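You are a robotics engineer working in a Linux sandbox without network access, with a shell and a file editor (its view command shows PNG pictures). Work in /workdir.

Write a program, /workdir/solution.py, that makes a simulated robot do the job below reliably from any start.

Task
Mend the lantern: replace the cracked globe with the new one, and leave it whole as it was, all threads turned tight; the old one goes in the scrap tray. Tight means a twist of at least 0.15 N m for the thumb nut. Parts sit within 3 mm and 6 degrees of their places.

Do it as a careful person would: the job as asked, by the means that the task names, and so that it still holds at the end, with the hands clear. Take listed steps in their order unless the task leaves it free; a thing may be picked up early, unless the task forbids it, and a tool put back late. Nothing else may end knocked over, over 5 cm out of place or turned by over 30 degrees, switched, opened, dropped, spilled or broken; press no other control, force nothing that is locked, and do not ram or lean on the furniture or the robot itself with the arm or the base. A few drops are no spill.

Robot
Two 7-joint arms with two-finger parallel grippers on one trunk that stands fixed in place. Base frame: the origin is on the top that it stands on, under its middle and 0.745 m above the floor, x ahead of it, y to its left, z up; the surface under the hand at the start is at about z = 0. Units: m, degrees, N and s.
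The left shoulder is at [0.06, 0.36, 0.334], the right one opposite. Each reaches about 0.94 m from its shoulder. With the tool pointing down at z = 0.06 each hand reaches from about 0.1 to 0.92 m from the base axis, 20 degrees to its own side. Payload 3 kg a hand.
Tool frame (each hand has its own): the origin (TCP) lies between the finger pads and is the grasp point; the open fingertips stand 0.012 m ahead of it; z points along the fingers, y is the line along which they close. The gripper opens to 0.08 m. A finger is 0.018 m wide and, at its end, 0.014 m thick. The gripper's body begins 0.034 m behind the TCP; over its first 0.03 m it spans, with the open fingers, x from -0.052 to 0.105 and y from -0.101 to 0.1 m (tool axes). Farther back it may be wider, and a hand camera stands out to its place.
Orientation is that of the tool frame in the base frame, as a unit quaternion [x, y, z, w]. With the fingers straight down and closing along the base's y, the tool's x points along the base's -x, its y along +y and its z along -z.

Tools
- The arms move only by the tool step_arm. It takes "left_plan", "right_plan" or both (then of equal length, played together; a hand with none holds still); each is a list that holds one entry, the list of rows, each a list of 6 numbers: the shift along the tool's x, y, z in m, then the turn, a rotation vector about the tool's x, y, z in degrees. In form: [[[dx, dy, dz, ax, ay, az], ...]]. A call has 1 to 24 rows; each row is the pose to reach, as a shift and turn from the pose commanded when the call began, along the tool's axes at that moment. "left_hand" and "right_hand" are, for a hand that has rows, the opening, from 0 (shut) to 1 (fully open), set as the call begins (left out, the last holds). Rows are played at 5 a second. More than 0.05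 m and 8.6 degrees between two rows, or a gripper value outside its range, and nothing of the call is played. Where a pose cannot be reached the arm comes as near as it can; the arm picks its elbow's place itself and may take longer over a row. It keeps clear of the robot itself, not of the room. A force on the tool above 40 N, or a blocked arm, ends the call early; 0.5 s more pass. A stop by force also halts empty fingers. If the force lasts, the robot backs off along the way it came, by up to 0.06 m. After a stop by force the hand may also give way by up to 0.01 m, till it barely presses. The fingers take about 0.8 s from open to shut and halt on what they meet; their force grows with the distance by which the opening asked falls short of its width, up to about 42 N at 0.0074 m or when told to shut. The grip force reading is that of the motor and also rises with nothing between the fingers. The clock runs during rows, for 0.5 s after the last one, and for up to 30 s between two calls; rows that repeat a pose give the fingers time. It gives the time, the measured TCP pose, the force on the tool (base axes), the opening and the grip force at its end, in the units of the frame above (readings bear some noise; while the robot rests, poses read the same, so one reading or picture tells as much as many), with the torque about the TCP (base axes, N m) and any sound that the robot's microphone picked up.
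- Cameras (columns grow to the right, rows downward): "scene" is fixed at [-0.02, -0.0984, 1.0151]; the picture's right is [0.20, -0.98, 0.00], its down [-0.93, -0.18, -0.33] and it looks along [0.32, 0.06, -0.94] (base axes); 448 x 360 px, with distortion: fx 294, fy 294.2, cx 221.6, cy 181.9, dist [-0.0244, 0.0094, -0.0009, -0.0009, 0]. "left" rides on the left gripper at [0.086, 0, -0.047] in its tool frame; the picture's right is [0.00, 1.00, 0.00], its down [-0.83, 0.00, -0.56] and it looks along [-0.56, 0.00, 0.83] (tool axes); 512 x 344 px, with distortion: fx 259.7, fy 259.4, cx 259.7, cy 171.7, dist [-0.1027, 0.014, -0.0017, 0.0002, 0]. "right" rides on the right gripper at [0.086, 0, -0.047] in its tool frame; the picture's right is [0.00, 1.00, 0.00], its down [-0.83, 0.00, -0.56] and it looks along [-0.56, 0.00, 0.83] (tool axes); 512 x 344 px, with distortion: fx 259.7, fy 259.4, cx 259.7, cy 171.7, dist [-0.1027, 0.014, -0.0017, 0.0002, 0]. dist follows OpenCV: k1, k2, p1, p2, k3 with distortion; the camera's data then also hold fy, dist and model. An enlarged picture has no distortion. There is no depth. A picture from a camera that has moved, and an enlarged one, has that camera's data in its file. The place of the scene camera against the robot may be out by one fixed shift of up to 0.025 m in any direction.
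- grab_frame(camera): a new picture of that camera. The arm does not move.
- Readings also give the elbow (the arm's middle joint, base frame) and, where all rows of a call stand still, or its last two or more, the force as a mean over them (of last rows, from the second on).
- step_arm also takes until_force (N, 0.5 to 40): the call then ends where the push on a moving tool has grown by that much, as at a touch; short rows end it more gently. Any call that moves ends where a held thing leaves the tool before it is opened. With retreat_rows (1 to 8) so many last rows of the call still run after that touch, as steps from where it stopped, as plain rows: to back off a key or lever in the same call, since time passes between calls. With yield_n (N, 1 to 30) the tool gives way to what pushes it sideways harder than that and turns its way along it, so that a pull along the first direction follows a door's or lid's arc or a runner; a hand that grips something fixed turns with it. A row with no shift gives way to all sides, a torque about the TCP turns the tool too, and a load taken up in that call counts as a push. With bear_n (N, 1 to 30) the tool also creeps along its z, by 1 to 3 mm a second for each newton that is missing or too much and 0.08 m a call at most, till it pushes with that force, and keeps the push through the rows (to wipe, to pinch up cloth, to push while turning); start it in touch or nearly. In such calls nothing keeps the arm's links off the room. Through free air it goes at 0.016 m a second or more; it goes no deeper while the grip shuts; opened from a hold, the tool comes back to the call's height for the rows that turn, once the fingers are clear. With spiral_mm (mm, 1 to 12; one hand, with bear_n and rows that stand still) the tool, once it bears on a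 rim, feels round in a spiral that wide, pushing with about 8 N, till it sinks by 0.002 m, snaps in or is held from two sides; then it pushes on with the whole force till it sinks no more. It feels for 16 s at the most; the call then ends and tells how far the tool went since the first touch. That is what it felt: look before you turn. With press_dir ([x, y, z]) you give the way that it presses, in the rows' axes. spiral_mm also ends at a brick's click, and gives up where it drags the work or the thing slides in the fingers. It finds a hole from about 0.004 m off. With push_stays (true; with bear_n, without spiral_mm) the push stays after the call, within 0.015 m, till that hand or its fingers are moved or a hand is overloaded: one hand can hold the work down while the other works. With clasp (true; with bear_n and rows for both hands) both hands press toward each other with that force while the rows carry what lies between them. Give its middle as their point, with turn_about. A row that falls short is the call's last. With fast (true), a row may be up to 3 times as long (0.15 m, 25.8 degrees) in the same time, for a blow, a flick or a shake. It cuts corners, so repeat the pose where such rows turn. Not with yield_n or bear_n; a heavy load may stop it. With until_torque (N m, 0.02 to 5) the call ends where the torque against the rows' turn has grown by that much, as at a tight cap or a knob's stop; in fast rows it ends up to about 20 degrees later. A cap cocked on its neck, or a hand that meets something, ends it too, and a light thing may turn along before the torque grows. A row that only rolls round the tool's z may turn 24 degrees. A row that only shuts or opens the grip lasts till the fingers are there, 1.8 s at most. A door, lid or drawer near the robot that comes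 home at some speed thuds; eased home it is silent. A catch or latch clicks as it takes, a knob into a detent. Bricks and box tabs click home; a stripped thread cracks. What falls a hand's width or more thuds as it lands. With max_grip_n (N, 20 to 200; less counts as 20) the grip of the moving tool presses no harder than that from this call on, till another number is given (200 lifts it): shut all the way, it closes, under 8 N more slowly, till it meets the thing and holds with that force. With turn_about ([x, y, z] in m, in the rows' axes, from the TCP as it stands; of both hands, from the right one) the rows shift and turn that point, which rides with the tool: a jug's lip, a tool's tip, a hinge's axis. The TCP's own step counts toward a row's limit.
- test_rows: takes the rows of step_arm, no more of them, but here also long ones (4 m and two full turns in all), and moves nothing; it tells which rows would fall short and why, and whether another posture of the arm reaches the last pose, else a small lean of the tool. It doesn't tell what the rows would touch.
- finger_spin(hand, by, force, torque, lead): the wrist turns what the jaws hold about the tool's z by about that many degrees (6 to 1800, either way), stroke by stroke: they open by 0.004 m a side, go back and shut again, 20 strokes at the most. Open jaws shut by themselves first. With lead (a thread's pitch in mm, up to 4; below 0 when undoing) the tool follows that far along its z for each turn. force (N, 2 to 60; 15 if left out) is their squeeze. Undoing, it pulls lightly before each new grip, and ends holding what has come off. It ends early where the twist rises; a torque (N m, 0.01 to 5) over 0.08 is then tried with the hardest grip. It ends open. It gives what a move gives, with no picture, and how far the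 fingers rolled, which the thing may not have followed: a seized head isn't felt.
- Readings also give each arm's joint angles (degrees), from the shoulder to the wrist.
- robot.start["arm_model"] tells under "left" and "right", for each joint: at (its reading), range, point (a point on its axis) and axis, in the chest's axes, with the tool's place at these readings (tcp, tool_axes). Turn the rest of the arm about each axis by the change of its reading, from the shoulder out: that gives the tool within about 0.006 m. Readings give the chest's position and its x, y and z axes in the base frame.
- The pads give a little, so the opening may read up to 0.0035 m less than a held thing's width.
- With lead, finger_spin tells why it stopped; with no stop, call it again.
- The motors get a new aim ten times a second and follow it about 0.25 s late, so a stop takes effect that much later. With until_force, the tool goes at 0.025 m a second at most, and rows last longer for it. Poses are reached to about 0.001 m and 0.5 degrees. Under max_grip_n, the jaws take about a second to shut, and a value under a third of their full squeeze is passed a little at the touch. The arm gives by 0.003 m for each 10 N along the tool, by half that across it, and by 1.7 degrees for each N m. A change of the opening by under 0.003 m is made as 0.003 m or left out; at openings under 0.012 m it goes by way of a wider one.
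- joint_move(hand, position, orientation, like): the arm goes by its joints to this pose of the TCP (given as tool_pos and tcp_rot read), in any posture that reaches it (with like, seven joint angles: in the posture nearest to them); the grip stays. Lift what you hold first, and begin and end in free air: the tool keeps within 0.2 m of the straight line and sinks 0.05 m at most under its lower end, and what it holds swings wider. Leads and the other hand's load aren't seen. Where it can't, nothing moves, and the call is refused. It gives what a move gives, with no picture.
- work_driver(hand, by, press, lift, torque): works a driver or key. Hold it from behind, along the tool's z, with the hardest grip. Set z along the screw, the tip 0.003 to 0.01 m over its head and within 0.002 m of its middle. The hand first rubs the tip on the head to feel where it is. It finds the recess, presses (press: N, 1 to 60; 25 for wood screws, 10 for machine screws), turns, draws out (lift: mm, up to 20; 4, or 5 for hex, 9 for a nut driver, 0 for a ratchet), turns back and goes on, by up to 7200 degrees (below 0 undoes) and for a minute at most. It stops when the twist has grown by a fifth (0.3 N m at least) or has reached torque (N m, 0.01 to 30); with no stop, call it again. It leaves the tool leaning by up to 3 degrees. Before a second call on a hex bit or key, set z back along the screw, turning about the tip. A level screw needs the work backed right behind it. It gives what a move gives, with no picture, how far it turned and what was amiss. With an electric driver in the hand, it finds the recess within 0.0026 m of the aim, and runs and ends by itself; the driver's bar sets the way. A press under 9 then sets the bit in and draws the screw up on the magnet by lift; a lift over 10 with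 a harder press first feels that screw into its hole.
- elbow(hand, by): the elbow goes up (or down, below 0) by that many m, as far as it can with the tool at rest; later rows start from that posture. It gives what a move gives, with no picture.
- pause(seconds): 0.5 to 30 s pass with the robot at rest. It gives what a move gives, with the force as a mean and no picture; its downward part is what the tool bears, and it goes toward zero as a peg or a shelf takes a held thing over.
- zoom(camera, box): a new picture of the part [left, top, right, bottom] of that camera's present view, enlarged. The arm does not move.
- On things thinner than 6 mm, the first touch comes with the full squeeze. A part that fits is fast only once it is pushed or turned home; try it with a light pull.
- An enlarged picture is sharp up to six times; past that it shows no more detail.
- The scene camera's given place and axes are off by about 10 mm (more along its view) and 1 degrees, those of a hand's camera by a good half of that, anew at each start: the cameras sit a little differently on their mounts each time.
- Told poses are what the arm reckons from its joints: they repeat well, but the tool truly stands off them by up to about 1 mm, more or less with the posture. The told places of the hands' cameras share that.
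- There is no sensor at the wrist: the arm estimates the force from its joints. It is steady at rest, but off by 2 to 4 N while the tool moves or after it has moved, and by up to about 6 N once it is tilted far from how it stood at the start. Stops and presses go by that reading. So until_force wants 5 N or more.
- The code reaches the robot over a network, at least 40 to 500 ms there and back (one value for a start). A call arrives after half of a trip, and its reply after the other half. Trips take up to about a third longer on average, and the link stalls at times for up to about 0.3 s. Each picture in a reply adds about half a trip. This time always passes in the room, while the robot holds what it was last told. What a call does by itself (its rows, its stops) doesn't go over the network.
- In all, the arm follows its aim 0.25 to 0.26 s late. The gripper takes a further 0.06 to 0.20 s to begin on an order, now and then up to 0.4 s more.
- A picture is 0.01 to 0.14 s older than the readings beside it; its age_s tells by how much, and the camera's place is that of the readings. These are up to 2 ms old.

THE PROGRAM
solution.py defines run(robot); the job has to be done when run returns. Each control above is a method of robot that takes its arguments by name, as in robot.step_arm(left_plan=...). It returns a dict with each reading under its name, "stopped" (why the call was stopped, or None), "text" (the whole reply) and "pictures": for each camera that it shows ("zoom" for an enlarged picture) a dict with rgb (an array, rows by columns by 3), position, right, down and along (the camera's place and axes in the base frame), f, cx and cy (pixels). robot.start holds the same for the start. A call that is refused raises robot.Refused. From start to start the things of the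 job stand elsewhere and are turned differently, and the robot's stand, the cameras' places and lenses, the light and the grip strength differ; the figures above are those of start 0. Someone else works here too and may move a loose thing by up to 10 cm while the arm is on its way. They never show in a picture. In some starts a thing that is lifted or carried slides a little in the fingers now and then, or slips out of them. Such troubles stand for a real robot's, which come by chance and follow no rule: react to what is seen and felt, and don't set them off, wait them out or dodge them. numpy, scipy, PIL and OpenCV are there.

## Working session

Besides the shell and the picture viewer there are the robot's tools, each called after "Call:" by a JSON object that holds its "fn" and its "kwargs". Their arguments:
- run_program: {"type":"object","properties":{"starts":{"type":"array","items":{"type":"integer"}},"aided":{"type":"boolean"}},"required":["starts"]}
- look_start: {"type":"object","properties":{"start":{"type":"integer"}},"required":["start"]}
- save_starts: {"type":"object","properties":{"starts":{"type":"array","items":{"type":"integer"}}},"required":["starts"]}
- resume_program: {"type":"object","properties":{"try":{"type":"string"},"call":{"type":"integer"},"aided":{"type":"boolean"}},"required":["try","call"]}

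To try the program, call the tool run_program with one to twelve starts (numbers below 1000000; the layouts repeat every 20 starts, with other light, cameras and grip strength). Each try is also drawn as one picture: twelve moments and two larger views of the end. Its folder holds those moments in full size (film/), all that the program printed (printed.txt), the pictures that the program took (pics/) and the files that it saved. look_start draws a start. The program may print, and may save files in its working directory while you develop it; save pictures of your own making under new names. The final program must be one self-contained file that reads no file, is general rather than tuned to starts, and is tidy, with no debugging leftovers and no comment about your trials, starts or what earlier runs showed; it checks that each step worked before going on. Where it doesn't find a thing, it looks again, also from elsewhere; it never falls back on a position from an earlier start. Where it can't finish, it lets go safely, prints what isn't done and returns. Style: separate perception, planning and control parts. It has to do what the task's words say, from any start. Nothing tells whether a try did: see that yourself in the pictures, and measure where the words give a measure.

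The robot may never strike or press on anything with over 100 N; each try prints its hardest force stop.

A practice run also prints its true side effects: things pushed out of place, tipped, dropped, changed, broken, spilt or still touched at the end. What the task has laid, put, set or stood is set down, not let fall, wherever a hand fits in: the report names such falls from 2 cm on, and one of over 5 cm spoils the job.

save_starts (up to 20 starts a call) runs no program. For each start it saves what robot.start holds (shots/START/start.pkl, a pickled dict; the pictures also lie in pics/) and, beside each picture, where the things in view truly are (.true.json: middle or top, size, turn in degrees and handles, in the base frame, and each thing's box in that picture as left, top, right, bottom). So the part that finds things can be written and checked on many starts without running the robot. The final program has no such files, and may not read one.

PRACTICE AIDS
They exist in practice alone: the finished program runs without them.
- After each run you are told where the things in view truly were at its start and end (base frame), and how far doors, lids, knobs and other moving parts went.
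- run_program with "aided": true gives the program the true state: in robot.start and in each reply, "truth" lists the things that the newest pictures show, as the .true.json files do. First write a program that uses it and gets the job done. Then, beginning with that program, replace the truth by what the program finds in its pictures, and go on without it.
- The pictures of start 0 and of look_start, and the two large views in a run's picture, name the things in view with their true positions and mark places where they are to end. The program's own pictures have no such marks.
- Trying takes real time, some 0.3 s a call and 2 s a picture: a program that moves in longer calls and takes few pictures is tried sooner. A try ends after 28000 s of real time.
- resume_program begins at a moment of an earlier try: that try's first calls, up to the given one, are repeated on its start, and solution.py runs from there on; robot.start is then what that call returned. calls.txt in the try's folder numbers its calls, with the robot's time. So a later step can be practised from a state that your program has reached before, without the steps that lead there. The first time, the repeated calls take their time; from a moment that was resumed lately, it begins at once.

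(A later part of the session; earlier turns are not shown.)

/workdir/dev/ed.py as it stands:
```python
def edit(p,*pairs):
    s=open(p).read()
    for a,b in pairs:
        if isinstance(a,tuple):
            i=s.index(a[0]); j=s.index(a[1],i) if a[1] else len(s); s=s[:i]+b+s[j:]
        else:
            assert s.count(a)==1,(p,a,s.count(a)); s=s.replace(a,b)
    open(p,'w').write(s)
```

Call:
{"fn": "run_program", "kwargs": {"starts": [107,100,104], "aided": true}}

```text
start 107: the program ran to its end; ended at 1150 s after 773 calls; force stops 0; side effects: none; picture: runs/019_start107/film.png
truly, at the start (base frame, m): lantern base middle [0.224, 0.066, 0.071], turned -127.0 degrees; new globe middle [0.239, 0.301, 0.042], turned -155.0 degrees; lantern hood middle [0.224, 0.066, 0.143], turned -127.0 degrees; thumb nut middle [0.253, 0.105, 0.139], turned -127.0 degrees; thumb nut middle [0.195, 0.028, 0.139], turned -127.0 degrees; cracked globe middle [0.224, 0.066, 0.09], turned -127.0 degrees; scrap tray top [0.257, -0.166, 0.004], turned -114.0 degrees; leaflet middle [0.547, 0.077, 0.133], turned -90.0 degrees; parts tray middle [0.28, 0.316, 0.008], turned -93.0 degrees; blue pyjama shorts middle [0.846, 0.049, 0.034], its own corners (two of the hem, then the upper outer ends) [[0.892, 0.039, 0.001], [0.883, 0.168, 0.001], [0.779, 0.167, 0.006], [0.753, 0.019, 0.002]], the middle of its top edge [0.826, 0.125, 0.001], 18% lying open
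truly, at the end (base frame, m): lantern base middle [0.228, 0.074, 0.071], turned -124.0 degrees; lantern hood middle [0.227, 0.073, 0.143], turned -124.0 degrees; thumb nut middle [0.254, 0.113, 0.139], turned 49.0 degrees; thumb nut middle [0.126, -0.096, 0.007], turned 180.0 degrees; cracked globe middle [0.252, -0.161, 0.042], turned -120.0 degrees; leaflet middle [0.547, 0.077, 0.133], turned -90.0 degrees
Trouble: the right arm was stopped: stopped in row 11 (left hand): the arm was blocked (arm near the other arm); the commanded pose is now the measured one
Trouble: the lantern is not where it just was
Trouble: the lantern is not where it just was
Trouble: the lantern is not where it just was
Trouble: the lantern is not where it just was
Trouble: the thumb nut could not be lined up
Trouble: the lantern is not where it just was
Not done: screw on the second nut; tighten the second nut; tighten the first nut; take the hands away

start 100: the program ran to its end; ended at 1376 s after 1025 calls; force stops 0; side effects: none; picture: runs/019_start100/film.png
truly, at the start (base frame, m): lantern base middle [0.147, -0.097, 0.071], turned -145.0 degrees; new globe middle [0.246, 0.237, 0.042], turned 124.0 degrees; lantern hood middle [0.147, -0.097, 0.143], turned -145.0 degrees; thumb nut middle [0.187, -0.069, 0.139], turned -145.0 degrees; thumb nut middle [0.108, -0.124, 0.139], turned -145.0 degrees; cracked globe middle [0.147, -0.097, 0.09], turned -145.0 degrees; scrap tray top [0.305, -0.3, 0.004], turned -107.0 degrees; leaflet middle [0.579, -0.187, 0.133], turned -80.0 degrees; small tier middle [0.33, -0.57, 0.013], turned -93.0 degrees; scrap tray middle [0.305, -0.3, 0.015], turned -107.0 degrees
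truly, at the end (base frame, m): lantern base middle [0.139, -0.093, 0.071], turned -165.0 degrees; new globe middle [0.139, -0.093, 0.09], turned 40.0 degrees; lantern hood middle [0.139, -0.092, 0.143], turned -165.0 degrees; thumb nut middle [0.185, -0.081, 0.139], turned 7.0 degrees; thumb nut middle [0.092, -0.105, 0.139], turned 48.0 degrees; cracked globe middle [0.307, -0.311, 0.042], turned -120.0 degrees; parts tray middle [0.316, 0.195, 0.008], turned -95.0 degrees
Trouble: the new globe slipped out of the fingers
A nut is tight, at about 0.17 N m.
A nut is tight, at about 0.35 N m.
The lantern is mended.

start 104: the program ran to its end; ended at 573 s after 475 calls; force stops 0; side effects: none; picture: runs/019_start104/film.png
truly, at the start (base frame, m): lantern base middle [0.206, -0.2, 0.071], turned -55.0 degrees; new globe middle [0.258, 0.1, 0.042], turned 72.0 degrees; lantern hood middle [0.206, -0.2, 0.143], turned -55.0 degrees; thumb nut middle [0.179, -0.161, 0.139], turned -55.0 degrees; thumb nut middle [0.233, -0.24, 0.139], turned -55.0 degrees; cracked globe middle [0.206, -0.2, 0.09], turned -55.0 degrees; scrap tray top [0.291, -0.405, 0.004], turned -105.0 degrees; leaflet middle [0.537, -0.245, 0.133], turned -83.0 degrees; scrap tray middle [0.291, -0.405, 0.015], turned -105.0 degrees; small tier middle [0.33, -0.67, 0.013], turned -93.0 degrees; blue pyjama shorts middle [0.846, -0.201, 0.034], its own corners (two of the hem, then the upper outer ends) [[0.892, -0.211, 0.001], [0.883, -0.082, 0.001], [0.779, -0.083, 0.006], [0.753, -0.231, 0.002]], the middle of its top edge [0.826, -0.125, 0.001], 18% lying open; folded red shorts middle [0.846, 0.157, 0.024], turned 91.0 degrees; folded grey shorts middle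 [0.853, 0.171, 0.008], turned 89.0 degrees
truly, at the end (base frame, m): lantern base middle [0.207, -0.199, 0.071], turned -47.0 degrees; lantern hood middle [0.334, -0.129, 0.021], turned -30.0 degrees; thumb nut middle [0.221, -0.064, 0.007], turned 86.0 degrees; thumb nut middle [0.158, -0.064, 0.007], turned -171.0 degrees; cracked globe middle [0.288, -0.408, 0.042], turned -120.0 degrees; scrap tray top [0.291, -0.405, 0.004], turned -105.0 degrees; scrap tray middle [0.291, -0.405, 0.015], turned -105.0 degrees; small tier middle [0.33, -0.67, 0.013], turned -93.0 degrees; leaflet middle [0.537, -0.245, 0.133], turned -83.0 degrees
Trouble: a nut is not where it just was
Trouble: the left arm was stopped: left hand out of reach, approached as far as the arm can
Trouble: the left arm was stopped: left hand out of reach, approached as far as the arm can
Trouble: the left arm was stopped: left hand out of reach, approached as far as the arm can
Trouble: the left arm was stopped: left hand out of reach, approached as far as the arm can
Trouble: the left arm was stopped: left hand out of reach, approached as far as the arm can
Trouble: the left arm was stopped: left hand out of reach, approached as far as the arm can
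Trouble: the left arm was stopped: left hand out of reach, approached as far as the arm can
Trouble: the left arm was stopped: left hand out of reach, approached as far as the arm can
Not done: put the cracked globe in the scrap tray; put in the new globe; put on the hood; screw on the first nut; screw on the second nut; tighten the second nut; tighten the first nut; take the hands away
```

```bash
cd /workdir; echo == 104; grep -B6 -A3 "TROUBLE a nut" runs/019_start104/log.txt | cut -c1-220;  awk '/STEP 4/,0' runs/019_start104/log.txt | grep -v truth | cut -c1-400 | head -24; echo == 107; awk '/STEP 5/,0' runs/019_start107/log.txt | grep -v '^nut \|truth\|^pull\|stroke' | cut -c1-210
```

```text
== 104
nut 0 0.8 [ 0.2337 -0.2395  0.1468] rise 0.51 0.52 tool [0.  0.  5.5] yaw -90 [-0.5  1.7  1.7] 49.8
      stroke 70 off [-0.  -0.   5.5] shift [ 0. -0.  0.] moved [-0.1 -0.1  0.3] [-1.8  1.5  1.9] 0.0239
nut 0 0.8 [ 0.2337 -0.2394  0.147 ] rise 0.76 0.73 tool [-0.4  0.3  5.3] yaw -91 [-2.   1.4  1.2] 54.2
      stroke 71 off [-0.3  0.4  5.3] shift [ 0. -0.  0.] moved [-0.1 -0.7  0.2] [-3.4  1.2  2.5] 0.0239
nut 0 0.78 [ 0.2349 -0.2398  0.147 ] rise 0.7 0.85 tool [-0.4  0.5  6.1] yaw -92 [-0.9  1.8  1.3] 58.5
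      stroke 72 off [ 0.1 -0.3  5.9] shift [-0.2  0.   0. ] moved [ 0.3 -0.1  0. ] [0.3 0.6 1.1] 0.0237
TROUBLE a nut is not where it just was 65.8
   truth lan base [0.206, -0.202, 0.071] -54.0 t0 | newglobe [0.258, 0.1, 0.042] 72.0 t0 | lan hood [0.206, -0.202, 0.143] -54.0 t0 | thub nut [0.178, -0.163, 0.139] -54.0 t0 | thub nut [0.235, -0.24, 0.14] -1.0 t0 | cra
  #17 [71] lantern sup 0.84 [ 207.  -202.    -0.2] yaw -53.7 tilt 0.1 
   test [ 0.2354 -0.2407  0.1419 -5.7202  0.    ] every row is in reach
STEP 4 put the cracked globe in the scrap tray 515.4 real 841
  #92 [517] lantern sup 0.82 [ 207.2 -198.8   -0.1] yaw -47.2 tilt 0.0 
   test [  0.2072  -0.1988   0.1099 -47.2104   0.    ] every row is in reach
  #93 [523] cracked globe sup 0.87 [ 207.9 -199.1  127.2] yaw -47.2 tilt 0.2 
pull cracked globe [-0.2  0.5 -0.5] 0.0559
pull cracked globe [-0.3  1.4 -1.2] 0.0559
   test [   0.2887   -0.4063    0.062  -120.        0.    ] every row is in reach
  #94 [536] held cracked globe sup 0.87 [ 289.3 -405.   237.9] yaw -119.7 tilt 0.3 in hand [  0.5  -0.1 -11.2] pitch 0.2 gap 0.0559
spot [ 0.2887 -0.4063] -120.0 1.0
  ~[540.3] l [ 0.2888 -0.4072  0.1786] yaw -120 err [ 0.3 -0.4 99.8] F [-0.8, 0.9, 2.6] Tz 0.27 gap 0.0559 q7 -41.4 left hand out of reach, approached as far as the arm can {'left hand out of reach, approached as far as the arm can': 'row 5 (row 5: the arm would meet the other arm; short by 0.009 m and 0.0 degrees)'}
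  ~[551.7] l [ 0.289  -0.4075  0.068 ] yaw -120 err [ 0.9 -0.6  5.2] F [0.1, 1.6, 2.2] Tz 0.15 gap 0.0559 q7 -33.2 stopped in row 22 (left hand): the force on the tool changed by as much as was asked; the commanded pose now l 
  #95 [552] held cracked globe sup 0.89 [ 289.2 -407.1   79.2] yaw -119.7 tilt 0.2 in hand [  0.5  -0.  -11.2] pitch 0.3 gap 0.0559
down cracked globe True 0.2 [0.1 1.6 2.2]
  ~[553.9] l [ 0.2879 -0.4076  0.0786] yaw -120 err [ -1.1  -0.1 -50.4] F [2.2, 1.6, 1.4] Tz 0.02 gap 0.0741 q7 -32.4 left hand out of reach, approached as far as the arm can {'left hand out of reach, approached as far as the arm can': 'row 1 (row 1: the arm would meet the other arm; short by 0.01 m and 0.0 degrees)'}
TROUBLE the left arm was stopped: left hand out of reach, approached as far as the arm can 553.9
  ~[555.6] l [ 0.288  -0.4077  0.0786] yaw -120 err [   0.1   -0.1 -121.4] F [2.2, 1.5, 1.4] Tz 0.02 gap 0.0801 q7 -32.4 left hand out of reach, approached as far as the arm can {'left hand out of reach, approached as far as the arm can': 'row 1 (row 1: the arm would meet the other arm; short by 0.013 m and 0.0 degrees)'}
   test [   0.2842   -0.4157    0.2    -120.        0.    ] left hand would fall short: row 1, 2, 3 (row 1: the arm would meet the other arm; short by 0.121 m and 0.0 degrees; no clear posture reaches the last 
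   test [  0.2892  -0.4171   0.2    -90.       0.    ] left hand would fall short: row 1, 2, 3 (row 1: the arm would meet the other arm; short by 0.121 m and 0.0 degrees; no clear posture reaches the last 
   test [   0.2805   -0.4121    0.2    -150.        0.    ] left hand would fall short: row 1, 2, 3 (row 1: the arm would meet the other arm; short by 0.121 m and 0.0 degrees; another posture of the arm reaches
   test [  0.2942  -0.4157   0.2    -60.       0.    ] left hand would fall short: row 1, 2, 3 (row 1: the arm would meet the other arm; short by 0.121 m and 0.0 degrees; no clear posture reaches the last 
   test [   0.2792   -0.4071    0.2    -180.        0.    ] left hand would fall short: row 1, 2, 3 (row 1: the arm would meet the other arm; short by 0.121 m and 0.0 degrees; another posture of the arm reaches
   test [  0.2979  -0.4121   0.2    -30.       0.    ] left hand would fall short: row 1, 2, 3 (row 1: the arm would meet the other arm; short by 0.121 m and 0.0 degrees; no clear posture reaches the last 
   test [   0.2805   -0.4021    0.2    -210.        0.    ] left hand would fall short: row 1, 2, 3 (row 1: the arm would meet the other arm; short by 0.121 m and 0.0 degrees; another posture of the arm reaches
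   test [ 0.2992 -0.4071  0.2     0.      0.    ] left hand would fall short: row 1, 2, 3 (row 1: the arm would meet the other arm; short by 0.121 m and 0.0 degrees; another posture of the arm reaches
== 107
STEP 5 put in the new globe 586.8 real 903
   test [  0.2159   0.0846   0.286  120.       0.    ] every row is in reach
  #95 [600] lantern? sup 0.89 [227.7  61.1   9. ] yaw 57.0 tilt 0.4 
   test [ 0.2266  0.0751  0.202  97.0195  0.    ] every row is in reach
calibrate 0.89 [ 0.0015  0.0004  0.011  -0.0736 -0.5011 -0.3136] [0.2257 0.0679 0.    ] 57.084758296603304 0.00023517918473404893
   test [  0.1796   0.0978   0.202  147.0195  15.    ] every row is in reach
calibrate 0.9 [ 0.0014 -0.0007  0.0101 -0.0822 -0.6058  0.1748] [ 0.226   0.0666 -0.    ] 56.543206093107344 0.00024089309384080372
   test [  0.2164   0.0637   0.202  197.0195   0.    ] every row is in reach
calibrate 0.91 [ 0.0016 -0.0006  0.0101 -0.0787 -0.5105  0.003 ] [0.2256 0.0665 0.0001] 56.72582265579155 0.0002458546584064063
   test [  0.229    0.3157   0.2    120.       0.    ] every row is in reach
  ~[613.1] r [0.228  0.2872 0.1995] yaw 120 err [ -1.  -28.5  -0.5] F [1.5, 1.5, -2.2] Tz 0.13 gap 0.0801 q7 -42.2 stopped in row 11 (left hand): the arm was blocked (arm near the other arm); the commanded pose
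TROUBLE the right arm was stopped: stopped in row 11 (left hand): the arm was blocked (arm near the other arm); the commanded pose is now the measured one 613.1
  ~[614.0] r [0.2282 0.2864 0.2   ] yaw 128 err [ 0.2 -0.8  0.5] F [1.5, 1.3, -2.3] Tz 0.25 gap 0.0801 q7 -42.0  {'stops so far': 1}
  ~[615.0] r [0.2284 0.2866 0.2009] yaw 128 err [ 0.4 -0.6  0.9] F [1.5, 1.2, -2.6] Tz 0.12 gap 0.0801 q7 -42.0  {'stops so far': 1}
   test [  0.229    0.3157   0.2    120.       0.    ] every row is in reach
  ~[616.7] r [0.2293 0.3152 0.2006] yaw 120 err [ 0.3 -0.5  0.6] F [0.3, -0.6, -2.0] Tz 0.21 gap 0.0801 q7 -31.7  {'stops so far': 1}
  #99 [617] new globe sup 0.85 [238.3 301.2  79.2] yaw 0.0 tilt 0.2 
   test [  0.2383   0.3012   0.0622 120.       0.    ] every row is in reach
  ~[618.5] r [0.2385 0.3007 0.1998] yaw 120 err [ 0.2 -0.5 -0.2] F [-0.3, 1.1, -0.8] Tz 0.21 gap 0.0738 q7 -32.7  {'stops so far': 1}
  ~[622.8] r [0.2386 0.3009 0.114 ] yaw 120 err [ 0.3 -0.3 -0.2] F [1.3, 0.1, -1.5] Tz 0.28 gap 0.0738 q7 -30.5  {'stops so far': 1}
  #100 [623] new globe sup 0.93 [238.7 301.1  78.7] yaw 0.0 tilt 0.2 
  ~[624.2] r [0.2386 0.3013 0.109 ] yaw 120 err [-0.1  0.2  0.3] F [0.6, 0.6, -1.2] Tz 0.25 gap 0.0738 q7 -30.4  {'stops so far': 1}
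  ~[626.8] r [0.2384 0.3014 0.0676] yaw 120 err [-0.3  0.3 -0.1] F [0.9, -0.4, -0.8] Tz 0.17 gap 0.0738 q7 -29.4  {'stops so far': 1}
  ~[628.2] r [0.2387 0.301  0.0678] yaw 120 err [ 0.2 -0.3  0.2] F [0.2, -0.5, -0.9] Tz 0.16 gap 0.0556 q7 -29.3  {'stops so far': 1}
  ~[629.2] r [0.2389 0.3009 0.0708] yaw 120 err [ 0.4 -0.4  0.2] F [0.2, -0.2, -2.1] Tz 0.04 gap 0.0556 q7 -29.3  {'stops so far': 1}
  ~[630.4] r [0.2386 0.3011 0.0762] yaw 120 err [ 0.1 -0.2 -0.4] F [1.2, -0.2, -2.0] Tz -0.09 gap 0.0556 q7 -29.5  {'stops so far': 1}
  ~[631.5] r [0.239  0.3007 0.0923] yaw 120 err [ 0.5 -0.6 -0.3] F [-0.2, -0.2, -2.0] Tz -0.09 gap 0.0556 q7 -29.8  {'stops so far': 1}
  ~[633.1] r [0.2388 0.3014 0.2271] yaw 120 err [0.3 0.1 0.2] F [-0.7, 0.4, -1.2] Tz -0.03 gap 0.0556 q7 -33.4  {'stops so far': 1}
  ~[635.2] r [0.2093 0.0778 0.2328] yaw 147 err [ 0.4  0.3 -0.1] F [1.2, 1.6, -2.7] Tz 0.23 gap 0.0556 q7 -81.1  {'stops so far': 1}
  #101 [635] lantern sup 0.90 [226.   66.3  -0.1] yaw 56.7 tilt 0.1 
   test [ 0.226   0.0663  0.1099 56.7027  0.    ] every row is in reach
  ~[639.0] r [0.2257 0.0662 0.2201] yaw 57 err [-0.5 -0.5  0.3] F [1.5, 0.2, -0.9] Tz 0.16 gap 0.0556 q7 5.0  {'stops so far': 1}
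  ~[640.0] r [0.2266 0.0671 0.22  ] yaw 57 err [0.4 0.4 0.2] F [1.9, 0.7, -0.4] Tz 0.16 gap 0.0556 q7 5.1  {'stops so far': 1}
  ~[641.0] r [0.2256 0.0664 0.2198] yaw 57 err [-0.6 -0.3  0. ] F [2.0, 0.7, -0.6] Tz 0.21 gap 0.0556 q7 5.0  {'stops so far': 1}
  #102 [641] held new globe sup 0.96 [225.6  66.  230.8] yaw -63.1 tilt 0.6 in hand [  0.4  -0.3 -11. ] pitch 0.6 gap 0.0556
  #102 [641] lantern sup 0.83 [224.8  66.3   0.1] yaw 57.0 tilt 0.2 
  ~[642.5] r [0.2252 0.0672 0.2198] yaw 57 err [ 0.5  0.5 -0.3] F [2.4, 0.5, -1.3] Tz 0.18 gap 0.0556 q7 5.7  {'stops so far': 1}
  ~[643.5] r [0.2245 0.0665 0.2206] yaw 57 err [-0.2 -0.2  0.5] F [2.2, 1.1, -1.5] Tz 0.07 gap 0.0556 q7 5.5  {'stops so far': 1}
  ~[644.6] r [0.2242 0.0666 0.2198] yaw 57 err [-0.5 -0.1 -0.3] F [2.4, 1.3, -1.6] Tz 0.18 gap 0.0556 q7 5.6  {'stops so far': 1}
  #103 [645] held new globe sup 0.95 [224.4  66.3 230.7] yaw -63.6 tilt 0.2 in hand [  0.2  -0.3 -10.9] pitch 0.5 gap 0.0556
  #103 [645] lantern sup 0.85 [225.2  66.4   0.2] yaw 56.9 tilt 0.1 
  ~[646.1] r [0.2258 0.0666 0.2206] yaw 57 err [ 0.8 -0.   0.3] F [2.1, 1.4, -2.1] Tz 0.14 gap 0.0556 q7 5.4  {'stops so far': 1}
  ~[647.2] r [0.2243 0.0665 0.2203] yaw 57 err [-0.7 -0.1  0. ] F [2.4, 1.5, -2.1] Tz 0.24 gap 0.0556 q7 5.5  {'stops so far': 1}
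  ~[648.2] r [0.2253 0.0674 0.2202] yaw 57 err [ 0.3  0.8 -0.1] F [2.1, 0.9, -2.1] Tz 0.18 gap 0.0556 q7 5.6  {'stops so far': 1}
  #104 [648] held new globe sup 0.95 [225.5  67.1 231.1] yaw -63.6 tilt 0.3 in hand [  0.2  -0.3 -10.9] pitch 0.5 gap 0.0556
  #104 [648] lantern sup 0.82 [225.5  66.6  -0. ] yaw 56.8 tilt 0.1 
  ~[649.7] r [0.226  0.0665 0.2202] yaw 57 err [ 0.7 -0.4  0.1] F [2.0, 1.0, -2.1] Tz 0.23 gap 0.0556 q7 5.4  {'stops so far': 1}
  ~[650.7] r [0.2244 0.0666 0.2202] yaw 57 err [-0.9 -0.3  0.1] F [2.6, 1.1, -2.6] Tz 0.32 gap 0.0556 q7 5.5  {'stops so far': 1}
  ~[651.8] r [0.2253 0.0674 0.2199] yaw 57 err [-0.   0.5 -0.2] F [2.8, 1.5, -2.4] Tz 0.29 gap 0.0556 q7 5.7  {'stops so far': 1}
  ~[653.0] r [0.2258 0.0666 0.2198] yaw 57 err [ 0.5 -0.3 -0.1] F [2.2, 1.8, -2.4] Tz 0.27 gap 0.0556 q7 5.5  {'stops so far': 1}
  ~[657.2] r [0.2253 0.0664 0.1358] yaw 57 err [-0.  -0.5 -0.3] F [2.3, 1.1, -2.6] Tz 0.32 gap 0.0556 q7 21.5  {'stops so far': 1}
  ~[658.3] r [0.2253 0.0664 0.1359] yaw 57 err [-0.  -0.5 -0.2] F [2.3, 1.1, -2.7] Tz 0.32 gap 0.0556 q7 21.5  {'stops so far': 1}
  ~[659.4] r [0.2257 0.0677 0.1358] yaw 57 err [ 0.4  0.8 -0.3] F [2.0, 1.2, -2.9] Tz 0.31 gap 0.0556 q7 21.8  {'stops so far': 1}
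  ~[660.5] r [0.2251 0.0663 0.1365] yaw 57 err [-0.2 -0.6  0.4] F [2.4, 1.5, -3.2] Tz 0.13 gap 0.0556 q7 21.4  {'stops so far': 1}
  #105 [660] held new globe sup 0.88 [225.4  66.1 147.3] yaw -63.1 tilt 0.3 in hand [  0.1  -0.3 -10.8] pitch 0.4 gap 0.0556
  #105 [660] lantern sup 0.88 [225.5  66.5  -0. ] yaw 56.7 tilt 0.1 
  ~[661.9] r [0.2258 0.0669 0.1363] yaw 57 err [0.6 0.2 0.1] F [2.6, 1.5, -3.1] Tz 0.18 gap 0.0556 q7 21.5  {'stops so far': 1}
  ~[663.0] r [0.225  0.0663 0.1362] yaw 57 err [-0.2 -0.4 -0. ] F [2.7, 1.2, -3.4] Tz 0.21 gap 0.0556 q7 21.5  {'stops so far': 1}
  ~[664.0] r [0.2252 0.067  0.1359] yaw 57 err [-0.   0.3 -0.3] F [3.2, 0.7, -3.2] Tz 0.12 gap 0.0556 q7 21.7  {'stops so far': 1}
  ~[669.5] r [0.2251 0.067  0.12  ] yaw 57 err [-0.1  0.   0.6] F [1.7, -0.3, -1.4] Tz 0.32 gap 0.0556 q7 25.4  {'stops so far': 1}
  ~[671.8] r [0.2256 0.0668 0.1161] yaw 57 err [ 0.4 -0.2  4.9] F [1.1, 0.0, -0.1] Tz 0.27 gap 0.0556 q7 26.2 stopped in row 8 (right hand): the force on the tool changed by as much as was asked; the commanded 
  #106 [672] held new globe sup 0.77 [225.8  66.5 127.1] yaw -63.1 tilt 0.2 in hand [  0.2  -0.3 -11. ] pitch 0.6 gap 0.0556
down new globe True 0.1 [ 1.1  0.  -0.1]
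  ~[673.2] r [0.2256 0.0668 0.1161] yaw 57 err [0. 0. 0.] F [1.4, 0.1, -0.3] Tz 0.26 gap 0.0738 q7 26.3  {'stops so far': 1}
   test [ 0.2255  0.0665  0.11   56.7183  0.    ] every row is in reach
  ~[675.0] r [0.2243 0.0668 0.1819] yaw 57 err [-1.2  0.3 -0.1] F [0.8, -1.1, -1.9] Tz 0.02 gap 0.0738 q7 10.9  {'stops so far': 1}
  #107 [675] new globe sup 0.85 [225.  67. 127.] yaw 56.7 tilt 0.2 
STEP 6 put on the hood 675.0 real 1002
   test [  0.4195  -0.2484   0.2    -60.       0.    ] every row is in reach
  ~[679.7] r [ 0.4183 -0.2493  0.1999] yaw -60 err [-1.2 -0.9 -0.1] F [0.5, 0.5, -0.6] Tz 0.16 gap 0.0738 q7 62.2  {'stops so far': 1}
  #108 [680] hood sup 0.77 [ 414.7 -240.1   40.7] yaw -31.0 tilt 0.1 
   test [ 0.4147 -0.2401  0.0317 59.0188  0.    ] every row is in reach
  ~[685.9] r [ 0.4136 -0.2399  0.1996] yaw 59 err [-1.1  0.2 -0.4] F [1.9, -0.4, -1.0] Tz 0.2 gap 0.0392 q7 -46.1  {'stops so far': 1}
  ~[691.8] r [ 0.4153 -0.2401  0.076 ] yaw 59 err [ 0.6 -0.   0.3] F [2.3, 0.1, -1.4] Tz 0.25 gap 0.0392 q7 -33.7  {'stops so far': 1}
  #109 [692] hood sup 0.83 [ 414.  -240.3   40.7] yaw -31.0 tilt 0.2 
  ~[693.5] r [ 0.4142 -0.24    0.0709] yaw 59 err [0.2 0.3 0.2] F [2.0, 0.7, -1.0] Tz 0.42 gap 0.0392 q7 -32.5  {'stops so far': 1}
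  ~[695.7] r [ 0.4136 -0.2413  0.0373] yaw 59 err [-0.4 -1.  -0.4] F [0.2, 1.0, 0.1] Tz 0.27 gap 0.0392 q7 -26.5  {'stops so far': 1}
  ~[696.7] r [ 0.4143 -0.2401  0.0379] yaw 59 err [0.3 0.2 0.2] F [0.4, 0.8, 0.2] Tz 0.14 gap 0.0392 q7 -27.2  {'stops so far': 1}
  ~[698.0] r [ 0.4143 -0.24    0.0379] yaw 59 err [0.  0.1 0. ] F [0.4, 0.9, 0.2] Tz 0.15 gap 0.021 q7 -27.1  {'stops so far': 1}
  ~[699.0] r [ 0.414  -0.2405  0.041 ] yaw 59 err [-0.3 -0.4  0.1] F [0.0, 1.5, -1.0] Tz 0.05 gap 0.021 q7 -27.6  {'stops so far': 1}
  ~[700.3] r [ 0.4141 -0.24    0.0467] yaw 59 err [-0.2  0.1 -0.2] F [0.2, 1.3, -1.2] Tz 0.05 gap 0.021 q7 -28.4  {'stops so far': 1}
  ~[701.3] r [ 0.4138 -0.2405  0.0635] yaw 59 err [-0.5 -0.4  0.6] F [1.1, 1.8, -1.2] Tz -0.11 gap 0.021 q7 -31.6  {'stops so far': 1}
  ~[703.1] r [ 0.4147 -0.2406  0.2013] yaw 59 err [ 0.4 -0.5  0.1] F [0.7, 1.8, -2.4] Tz -0.04 gap 0.021 q7 -48.5  {'stops so far': 1}
  ~[706.4] r [0.2088 0.0773 0.2082] yaw 147 err [ 0.  -0.2  1. ] F [0.7, 0.0, 0.0] Tz 0.21 gap 0.021 q7 -79.1  {'stops so far': 1}
  #110 [706] lantern sup 0.80 [225.8  66.3   0. ] yaw 56.8 tilt 0.1 
   test [  0.2258   0.0663   0.154  146.7974   0.    ] every row is in reach
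   test [  0.2258   0.0663   0.157  146.7558   0.    ] every row is in reach
  ~[708.4] r [0.2259 0.0661 0.1901] yaw 147 err [ 0.3 -0.4 -0.2] F [-0.1, 1.0, -1.9] Tz 0.33 gap 0.021 q7 -80.1  {'stops so far': 1}
  ~[709.5] r [0.2257 0.0663 0.1903] yaw 147 err [ 0.1 -0.2  0. ] F [0.0, 0.9, -1.7] Tz 0.33 gap 0.021 q7 -80.1  {'stops so far': 1}
  #111 [710] held hood sup 0.75 [226.2  66.3 193. ] yaw 56.7 tilt 0.1 in hand [ 0.4 -0.3 -2.7] pitch -0.0 gap 0.021
< truncated lines 128-298 >
...0.9   0.1] yaw 55.4 tilt 0.0 
TROUBLE the lantern is not where it just was 987.6
  ~[989.5] l [0.2017 0.0343 0.2006] yaw -127 err [0.2 0.3 0.6] F [-1.1, 1.3, 0.1] Tz 0.03 gap 0.0241 q7 -76.7  {'stops so far': 1}
  ~[992.7] l [0.2113 0.0846 0.2061] yaw -214 err [-0.  -0.4  0.1] F [-1.0, 0.3, 0.2] Tz 0.13 gap 0.0241 q7 -161.0  {'stops so far': 1}
  #156 [993] lantern sup 0.77 [228.   73.5  -0.4] yaw 56.2 tilt 0.0 
   test [   0.2013    0.0336    0.1466 -123.7944    0.    ] every row is in reach
  ~[996.5] l [0.2014 0.0339 0.2062] yaw -124 err [0.1 0.4 0.1] F [-0.2, 3.0, 0.1] Tz 0.05 gap 0.0241 q7 -74.2  {'stops so far': 1}
  ~[998.9] l [0.2012 0.0331 0.169 ] yaw -124 err [-0.1 -0.4  0.7] F [-2.0, 1.2, 2.2] Tz 0.11 gap 0.0241 q7 -72.6  {'stops so far': 1}
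  ~[1000.0] l [0.2011 0.033  0.1677] yaw -124 err [-0.2 -0.5 -0.6] F [-0.6, 1.7, 3.3] Tz 0.09 gap 0.0241 q7 -72.6  {'stops so far': 1}
  ~[1001.0] l [0.2018 0.0337 0.1689] yaw -124 err [0.5 0.2 0.6] F [-1.1, 1.2, 2.3] Tz 0.09 gap 0.0241 q7 -73.7  {'stops so far': 1}
  ~[1002.1] l [0.201  0.0339 0.1681] yaw -124 err [-0.3  0.4 -0.2] F [-0.9, 0.7, 2.1] Tz 0.13 gap 0.0241 q7 -73.6  {'stops so far': 1}
  #157 [1002] held thumb nut sup 0.99 [201.   34.  167.3] yaw 55.6 tilt 0.1 in hand [ 0.1 -0.   0.8] pitch 0.3 gap 0.0241
  #157 [1002] lantern sup 0.64 [227.2  72.   -1.9] yaw 55.7 tilt 0.0 
  ~[1003.5] l [0.2001 0.0317 0.167 ] yaw -124 err [-0.  -0.6  0.1] F [-0.9, 1.5, 1.2] Tz 0.08 gap 0.0241 q7 -73.1  {'stops so far': 1}
  ~[1004.6] l [0.2004 0.0328 0.1667] yaw -124 err [ 0.3  0.5 -0.2] F [-0.2, 1.7, 1.9] Tz 0.06 gap 0.0241 q7 -73.3  {'stops so far': 1}
  ~[1005.7] l [0.2004 0.0328 0.1667] yaw -124 err [ 0.3  0.5 -0.2] F [-0.3, 1.8, 1.7] Tz 0.07 gap 0.0241 q7 -73.3  {'stops so far': 1}
  #158 [1006] held thumb nut sup 0.98 [200.4  32.9 165.9] yaw 55.6 tilt 0.2 in hand [ 0.  -0.   0.8] pitch 0.3 gap 0.0241
  #158 [1006] lantern sup 0.92 [228.4  74.   -0.2] yaw 56.0 tilt 0.0 
  ~[1007.1] l [0.2011 0.0334 0.1683] yaw -124 err [-0.4 -0.8 -0.2] F [-2.3, 2.1, 0.9] Tz 0.03 gap 0.0241 q7 -73.5  {'stops so far': 1}
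  ~[1008.2] l [0.2018 0.034  0.1695] yaw -124 err [ 0.3 -0.2  1. ] F [-1.7, 1.3, 0.8] Tz 0.05 gap 0.0241 q7 -73.7  {'stops so far': 1}
  ~[1009.2] l [0.2013 0.0346 0.1681] yaw -124 err [-0.2  0.4 -0.4] F [-0.3, 0.7, 0.8] Tz 0.11 gap 0.0241 q7 -73.7  {'stops so far': 1}
  #159 [1009] held thumb nut sup 0.98 [201.3  34.7 167.3] yaw 55.6 tilt 0.2 in hand [ 0.  -0.   0.8] pitch 0.3 gap 0.0241
  #159 [1009] lantern sup 0.95 [228.5  73.9  -0.1] yaw 56.0 tilt 0.0 
  ~[1010.7] l [0.2017 0.0341 0.1685] yaw -124 err [ 0.1  0.1 -0.2] F [-1.0, 1.0, 0.6] Tz 0.09 gap 0.0241 q7 -73.6  {'stops so far': 1}
  #160 [1011] held thumb nut sup 0.97 [201.7  34.2 167.7] yaw 55.6 tilt 0.2 in hand [ 0.1 -0.   0.8] pitch 0.3 gap 0.0241
  #160 [1011] lantern sup 0.43 [226.7  70.9   0.5] yaw 55.8 tilt 0.0 
TROUBLE the lantern is not where it just was 1010.7
  ~[1012.6] l [0.2012 0.0347 0.2003] yaw -124 err [-0.5  0.6  0.3] F [-0.3, 0.7, -1.5] Tz 0.14 gap 0.0241 q7 -74.4  {'stops so far': 1}
  ~[1015.8] l [0.2448 0.063  0.2067] yaw -34 err [-0.2  0.3  0.7] F [-2.1, 1.5, -0.2] Tz 0.07 gap 0.0241 q7 -2.1  {'stops so far': 1}
  #161 [1016] lantern sup 0.76 [227.5  74.2  -0.2] yaw 56.4 tilt 0.1 
   test [   0.2009    0.0343    0.1468 -123.617     0.    ] every row is in reach
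  ~[1019.7] l [0.201  0.0338 0.2058] yaw -124 err [ 0.1 -0.4 -0.7] F [-0.1, 1.5, 1.0] Tz 0.12 gap 0.0241 q7 -73.8  {'stops so far': 1}
  ~[1022.0] l [0.2009 0.0344 0.1688] yaw -124 err [-0.   0.2  0.2] F [-0.8, 2.2, 2.8] Tz 0.08 gap 0.0241 q7 -72.8  {'stops so far': 1}
  ~[1023.1] l [0.2009 0.0343 0.169 ] yaw -124 err [-0.   0.1  0.4] F [-1.0, 2.0, 2.7] Tz 0.07 gap 0.0241 q7 -72.8  {'stops so far': 1}
  #162 [1023] held thumb nut sup 0.98 [200.9  34.4 168.2] yaw 55.9 tilt 0.4 in hand [ 0.1 -0.   0.8] pitch 0.3 gap 0.0241
  #162 [1023] lantern sup 0.47 [226.6  70.9   0.2] yaw 56.0 tilt 0.1 
TROUBLE the lantern is not where it just was 1023.1
  ~[1025.0] l [0.2009 0.0345 0.1994] yaw -124 err [ 0.   0.2 -0.6] F [-0.3, 1.3, 0.7] Tz 0.25 gap 0.0241 q7 -73.9  {'stops so far': 1}
  ~[1028.3] l [0.2438 0.0627 0.2059] yaw -34 err [-0.3 -0.5 -0.1] F [-1.1, -0.4, 0.5] Tz 0.17 gap 0.0241 q7 -1.2  {'stops so far': 1}
  #163 [1028] lantern sup 0.79 [227.7  74.1  -0.3] yaw 56.4 tilt 0.1 
   test [   0.2011    0.0341    0.1467 -123.643     0.    ] every row is in reach
  ~[1032.4] l [0.2011 0.0338 0.206 ] yaw -124 err [-0.  -0.2  0.1] F [0.0, 1.0, 1.1] Tz 0.09 gap 0.0241 q7 -73.7  {'stops so far': 1}
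  ~[1034.8] l [0.201  0.0344 0.168 ] yaw -124 err [-0.1  0.4 -0.4] F [-0.8, 1.1, 2.2] Tz 0.2 gap 0.0241 q7 -72.2  {'stops so far': 1}
  ~[1035.8] l [0.2011 0.0342 0.1685] yaw -124 err [-0.   0.2  0.1] F [-0.5, 1.0, 1.6] Tz 0.11 gap 0.0241 q7 -72.1  {'stops so far': 1}
  #164 [1036] held thumb nut sup 0.97 [201.1  34.3 167.7] yaw 55.9 tilt 0.3 in hand [ 0.1 -0.   0.8] pitch 0.3 gap 0.0241
  #164 [1036] lantern sup 0.49 [226.5  71.    0.2] yaw 56.1 tilt 0.0 
TROUBLE the lantern is not where it just was 1035.8
  ~[1037.7] l [0.2009 0.0343 0.2005] yaw -124 err [-0.2  0.1  0.5] F [-0.5, 1.3, 0.1] Tz 0.1 gap 0.0241 q7 -74.1  {'stops so far': 1}
  ~[1040.9] l [0.2116 0.0851 0.2055] yaw -214 err [ 0.5 -0.1 -0.5] F [-1.6, -0.6, 0.4] Tz 0.16 gap 0.0241 q7 -160.7  {'stops so far': 1}
  #165 [1041] lantern sup 0.80 [228.   73.7  -0.4] yaw 56.2 tilt 0.1 
   test [   0.2013    0.0338    0.1466 -123.7586    0.    ] every row is in reach
  ~[1044.8] l [0.2013 0.0332 0.2062] yaw -124 err [-0.  -0.5  0.5] F [-0.6, 1.7, 0.9] Tz 0.09 gap 0.0241 q7 -74.3  {'stops so far': 1}
  ~[1047.1] l [0.2013 0.0339 0.1685] yaw -124 err [-0.   0.2  0.2] F [-1.5, 1.3, 3.5] Tz 0.18 gap 0.0241 q7 -72.4  {'stops so far': 1}
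  ~[1048.2] l [0.2013 0.0339 0.1686] yaw -124 err [-0.   0.2  0.3] F [-1.4, 1.3, 3.8] Tz 0.19 gap 0.0241 q7 -72.4  {'stops so far': 1}
  #166 [1048] held thumb nut sup 0.98 [201.3  34.  167.8] yaw 56.1 tilt 0.2 in hand [ 0.1 -0.   0.8] pitch 0.3 gap 0.0241
  #166 [1048] lantern sup 0.59 [227.1  72.5  -1.8] yaw 56.5 tilt 0.0 
  ~[1049.7] l [0.201  0.0324 0.1664] yaw -124 err [ 0.5  0.  -0.5] F [-1.9, 1.1, 3.1] Tz 0.15 gap 0.0241 q7 -72.1  {'stops so far': 1}
  ~[1050.7] l [0.2003 0.0317 0.1674] yaw -124 err [-0.2 -0.7  0.5] F [-1.2, 1.2, 2.1] Tz 0.15 gap 0.0241 q7 -72.0  {'stops so far': 1}
  ~[1051.7] l [0.2002 0.0327 0.1663] yaw -124 err [-0.3  0.3 -0.6] F [-0.6, 1.7, 2.2] Tz 0.16 gap 0.0241 q7 -72.1  {'stops so far': 1}
  #167 [1052] held thumb nut sup 0.97 [200.2  32.8 165.5] yaw 56.1 tilt 0.2 in hand [ 0.1 -0.   0.8] pitch 0.3 gap 0.0241
  #167 [1052] lantern sup 0.55 [226.3  70.9  -3.3] yaw 56.0 tilt 0.1 
  ~[1053.2] l [0.2    0.0313 0.1662] yaw -124 err [0.6 0.3 0.7] F [-0.5, 1.9, 2.0] Tz 0.16 gap 0.0241 q7 -71.8  {'stops so far': 1}
  ~[1054.3] l [0.1992 0.0305 0.1653] yaw -124 err [-0.2 -0.5 -0.2] F [-0.2, 2.3, 1.9] Tz 0.14 gap 0.0241 q7 -71.6  {'stops so far': 1}
  ~[1055.4] l [0.1992 0.0305 0.1653] yaw -124 err [-0.2 -0.5 -0.2] F [-0.2, 2.5, 2.0] Tz 0.14 gap 0.0241 q7 -71.6  {'stops so far': 1}
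  #168 [1055] held thumb nut sup 0.98 [199.2  30.6 164.5] yaw 56.1 tilt 0.2 in hand [ 0.1 -0.   0.8] pitch 0.3 gap 0.0241
  #168 [1055] lantern sup 0.57 [223.6  70.4  -4.6] yaw 58.5 tilt 0.0 
  ~[1057.0] l [0.1986 0.0298 0.1639] yaw -124 err [ 0.1  0.4 -0.3] F [-0.1, 2.1, 1.5] Tz 0.16 gap 0.0241 q7 -71.4  {'stops so far': 1}
  ~[1058.0] l [0.1986 0.0299 0.1639] yaw -124 err [ 0.1  0.5 -0.3] F [-0.3, 2.2, 1.6] Tz 0.17 gap 0.0241 q7 -71.4  {'stops so far': 1}
  ~[1059.1] l [0.1984 0.0284 0.1649] yaw -124 err [-0.1 -1.   0.7] F [-1.4, 2.5, 0.9] Tz 0.08 gap 0.0241 q7 -71.2  {'stops so far': 1}
  #169 [1059] held thumb nut sup 0.98 [198.4  28.5 164.1] yaw 56.1 tilt 0.2 in hand [ 0.1 -0.   0.8] pitch 0.3 gap 0.0241
  #169 [1059] lantern sup 0.71 [223.9  70.9  -4.3] yaw 58.7 tilt 0.0 
  ~[1060.6] l [0.1982 0.0294 0.2004] yaw -124 err [-0.2  1.   0.4] F [-0.5, 1.1, -0.3] Tz 0.03 gap 0.0241 q7 -73.8  {'stops so far': 1}
   test [  0.126  -0.096   0.009 -30.      0.   ] every row is in reach
  ~[1064.6] l [ 0.1264 -0.0952  0.2   ] yaw -30 err [0.3 0.8 0. ] F [-0.9, 1.8, 0.7] Tz 0.13 gap 0.0241 q7 31.6  {'stops so far': 1}
  #170 [1065] held thumb nut sup 0.97 [126.1 -95.1 199.4] yaw 149.5 tilt 0.2 in hand [ 0.3 -0.   0.6] pitch 0.1 gap 0.0241
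spot [ 0.126 -0.096] -30.0 1.0
  ~[1066.0] l [ 0.1255 -0.0958  0.1999] yaw -30 err [-0.8  0.3 -0.1] F [0.0, 2.4, 1.6] Tz 0.15 gap 0.0241 q7 31.7  {'stops so far': 1}
  ~[1074.7] l [ 0.1272 -0.096   0.0261] yaw -30 err [0.9 0.1 0.5] F [-0.9, 1.5, 2.7] Tz 0.26 gap 0.0241 q7 82.4  {'stops so far': 1}
  ~[1079.5] l [ 0.1267 -0.0961  0.0148] yaw -30 err [-0.2 -0.1  5.2] F [-0.7, 1.0, 0.9] Tz 0.21 gap 0.0241 q7 84.0 stopped in row 21 (left hand): the force on the tool changed by as much as was asked; the comma
  #171 [1080] held thumb nut sup 1.00 [126.4 -96.   14.2] yaw 149.8 tilt 0.1 in hand [ 0.3 -0.1  0.6] pitch 0.1 gap 0.0241
down thumb nut True 0.2 [-0.7  1.   0.9]
  ~[1081.7] l [ 0.1268 -0.0964  0.0145] yaw -30 err [ 0.1 -0.3 -0.3] F [-1.4, 1.6, 1.7] Tz 0.23 gap 0.036 q7 84.0  {'stops so far': 1}
  ~[1082.8] l [ 0.1268 -0.0961  0.0637] yaw -30 err [ 0.1  0.  -0.3] F [0.0, 0.6, 0.4] Tz 0.3 gap 0.036 q7 76.7  {'stops so far': 1}
  #172 [1083] thumb nut sup 0.75 [127.1 -95.9  13.8] yaw 149.8 tilt 0.0 
  ~[1084.8] l [ 0.1265 -0.0964  0.1999] yaw -30 err [-0.2 -0.3 -0.1] F [-0.6, 1.3, 1.4] Tz 0.05 gap 0.036 q7 47.1  {'stops so far': 1}
TROUBLE the thumb nut could not be lined up 1084.8
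  ~[1085.8] l [ 0.1266 -0.0965  0.1998] yaw -30 err [-0.1 -0.4 -0.2] F [-0.7, 1.3, 1.1] Tz 0.03 gap 0.0441 q7 47.2  {'stops so far': 1}
  ~[1086.8] l [ 0.1266 -0.0965  0.1998] yaw -30 err [-0.1 -0.4 -0.2] F [-0.6, 1.2, 1.4] Tz 0.04 gap 0.0441 q7 47.2  {'stops so far': 1}
   test [  0.1358  -0.1009   0.2    -30.       0.    ] every row is in reach
  ~[1088.5] l [ 0.136  -0.101   0.1998] yaw -30 err [ 0.2 -0.1 -0.2] F [-3.5, 1.5, 1.8] Tz 0.17 gap 0.0441 q7 47.7  {'stops so far': 1}
  #173 [1088] thumb nut sup 0.84 [127.5 -95.9  13.6] yaw 149.8 tilt 0.0 
   test [  0.1275  -0.0959   0.0086 -30.       0.    ] every row is in reach
  ~[1090.3] l [ 0.1276 -0.0959  0.1996] yaw -30 err [ 0.1 -0.  -0.4] F [0.4, 0.7, 1.1] Tz 0.07 gap 0.036 q7 47.3  {'stops so far': 1}
  ~[1097.1] l [ 0.1276 -0.0961  0.0481] yaw -30 err [ 0.1 -0.2 -0.5] F [-1.6, 1.9, 3.9] Tz 0.09 gap 0.036 q7 80.2  {'stops so far': 1}
  #174 [1097] thumb nut sup 0.76 [126.9 -96.   13.7] yaw 149.8 tilt 0.1 
  ~[1098.5] l [ 0.1269 -0.0954  0.0442] yaw -30 err [0.  0.6 0.5] F [1.0, 1.2, 2.3] Tz 0.1 gap 0.036 q7 80.9  {'stops so far': 1}
  ~[1099.6] l [ 0.1268 -0.0966  0.0441] yaw -30 err [-0.1 -0.6  0.4] F [0.6, 1.9, 2.7] Tz 0.09 gap 0.036 q7 80.9  {'stops so far': 1}
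  ~[1100.6] l [ 0.1268 -0.0969  0.0432] yaw -30 err [-0.1 -0.9 -0.5] F [-2.1, 0.9, 2.4] Tz 0.11 gap 0.036 q7 81.1  {'stops so far': 1}
  ~[1102.7] l [ 0.127  -0.0952  0.0142] yaw -30 err [ 0.1  0.8 -0.5] F [-0.7, 0.2, 2.2] Tz 0.17 gap 0.036 q7 85.1  {'stops so far': 1}
  ~[1103.7] l [ 0.127  -0.0952  0.0155] yaw -30 err [0.1 0.8 0.8] F [-0.5, 0.4, 1.6] Tz 0.12 gap 0.036 q7 84.9  {'stops so far': 1}
  ~[1104.7] l [ 0.1269 -0.0963  0.0142] yaw -30 err [ 0.  -0.3 -0.5] F [-1.4, 1.7, 1.9] Tz 0.17 gap 0.036 q7 85.0  {'stops so far': 1}
  ~[1105.8] l [ 0.1269 -0.0964  0.0142] yaw -30 err [ 0.  -0.4 -0.5] F [-1.4, 1.9, 1.7] Tz 0.17 gap 0.036 q7 85.0  {'stops so far': 1}
  ~[1107.1] l [ 0.1268 -0.0963  0.0147] yaw -30 err [-0.1  0.1  0.5] F [-1.2, 1.4, 2.3] Tz 0.21 gap 0.0241 q7 84.9  {'stops so far': 1}
  ~[1108.1] l [ 0.1267 -0.0964  0.0175] yaw -30 err [-0.2  0.   0.3] F [-1.2, 0.9, 0.3] Tz 0.14 gap 0.0241 q7 84.5  {'stops so far': 1}
  ~[1109.4] l [ 0.127  -0.0964  0.0237] yaw -30 err [0.1 0.  0.5] F [-0.8, 0.2, 1.1] Tz 0.14 gap 0.0241 q7 83.6  {'stops so far': 1}
  ~[1110.4] l [ 0.1266 -0.0958  0.039 ] yaw -30 err [-0.3  0.6 -0.2] F [0.3, 0.7, 0.5] Tz 0.17 gap 0.0241 q7 81.4  {'stops so far': 1}
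  ~[1112.3] l [ 0.1263 -0.0956  0.2005] yaw -30 err [-0.6  0.8  0.5] F [0.3, 0.1, 0.7] Tz 0.08 gap 0.0241 q7 46.7  {'stops so far': 1}
  ~[1114.4] l [0.2407 0.0613 0.2064] yaw -31 err [-0.3  0.8  0.4] F [-0.4, 0.9, 1.0] Tz 0.14 gap 0.0241 q7 10.8  {'stops so far': 1}
  #175 [1114] lantern sup 0.77 [228.2  74.4  -1.3] yaw 55.5 tilt 0.1 
   test [   0.2011    0.0348    0.1457 -124.4904    0.    ] every row is in reach
  ~[1118.2] l [0.2005 0.0342 0.2058] yaw -124 err [-0.2 -0.6 -0.5] F [0.1, 2.7, 0.6] Tz 0.03 gap 0.0241 q7 -66.4  {'stops so far': 1}
  ~[1120.7] l [0.201  0.0353 0.1676] yaw -124 err [0.3 0.5 0.4] F [-1.3, 1.8, 2.7] Tz 0.22 gap 0.0241 q7 -66.0  {'stops so far': 1}
  ~[1121.7] l [0.2002 0.035  0.1672] yaw -124 err [-0.5  0.2  0. ] F [-0.2, 1.7, 1.3] Tz 0.2 gap 0.0241 q7 -66.3  {'stops so far': 1}
  ~[1122.8] l [0.2003 0.035  0.1672] yaw -124 err [-0.4  0.2  0. ] F [-0.4, 1.8, 1.6] Tz 0.19 gap 0.0241 q7 -66.3  {'stops so far': 1}
  #176 [1123] held thumb nut sup 0.98 [200.4  35.1 166.2] yaw 55.5 tilt 0.5 in hand [ 0.1 -0.   1. ] pitch 0.3 gap 0.0241
  #176 [1123] lantern sup 0.46 [226.4  71.2  -0.3] yaw 56.3 tilt 0.0 
TROUBLE the lantern is not where it just was 1122.8
  ~[1124.6] l [0.2005 0.0348 0.2003] yaw -124 err [ 0.2 -0.2  0.3] F [-2.2, 1.8, -1.3] Tz 0.26 gap 0.0241 q7 -67.1  {'stops so far': 1}
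   test [  0.126  -0.096   0.009 -30.      0.   ] every row is in reach
  ~[1128.6] l [ 0.127  -0.0968  0.2004] yaw -30 err [ 0.9 -0.8  0.4] F [-0.9, 1.4, 2.2] Tz 0.21 gap 0.0241 q7 47.1  {'stops so far': 1}
  #177 [1129] held thumb nut sup 0.96 [126.7 -96.7 199.5] yaw 149.5 tilt 0.4 in hand [ 0.3 -0.   0.9] pitch 0.2 gap 0.0241
spot [ 0.126 -0.096] -30.0 1.0
  ~[1130.1] l [ 0.1261 -0.0961  0.2013] yaw -30 err [-0.2  0.   0.9] F [0.1, 2.5, 0.4] Tz 0.14 gap 0.0241 q7 48.1  {'stops so far': 1}
  ~[1138.0] l [ 0.1266 -0.0957  0.0249] yaw -30 err [ 0.3  0.4 -1. ] F [0.1, 1.2, 2.2] Tz 0.14 gap 0.0241 q7 81.2  {'stops so far': 1}
  ~[1142.5] l [ 0.127  -0.0961  0.0146] yaw -30 err [ 0.5 -0.3  4.7] F [-1.1, 0.7, 1.9] Tz 0.19 gap 0.0241 q7 82.5 stopped in row 19 (left hand): the force on the tool changed by as much as was asked; the comma
  #178 [1142] held thumb nut sup 1.00 [126.6 -95.9  13.8] yaw 149.9 tilt 0.2 in hand [ 0.4 -0.   0.8] pitch 0.2 gap 0.0241
down thumb nut True -0.2 [-1.1  0.7  1.9]
  ~[1144.2] l [ 0.1271 -0.0961  0.0144] yaw -30 err [ 0.1  0.  -0.2] F [-0.7, 1.6, 3.0] Tz 0.21 gap 0.036 q7 82.3  {'stops so far': 1}
  ~[1145.3] l [ 0.1265 -0.0959  0.0644] yaw -30 err [-0.5  0.2  0.4] F [0.0, 1.8, 0.9] Tz 0.17 gap 0.036 q7 75.1  {'stops so far': 1}
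  #179 [1145] thumb nut sup 0.77 [126.9 -95.9  13.7] yaw 149.9 tilt 0.0 
  ~[1147.2] l [ 0.127  -0.0946  0.2004] yaw -30 err [0.  1.5 0.4] F [-1.1, 1.8, 1.0] Tz 0.1 gap 0.036 q7 46.3  {'stops so far': 1}
  ~[1149.6] l [0.3201 0.0834 0.3983] yaw -30 err [ 0.1  3.4 -1.7] F [-0.7, 0.8, 0.9] Tz 0.15 gap 0.036 q7 6.9  {'stops so far': 1}
```

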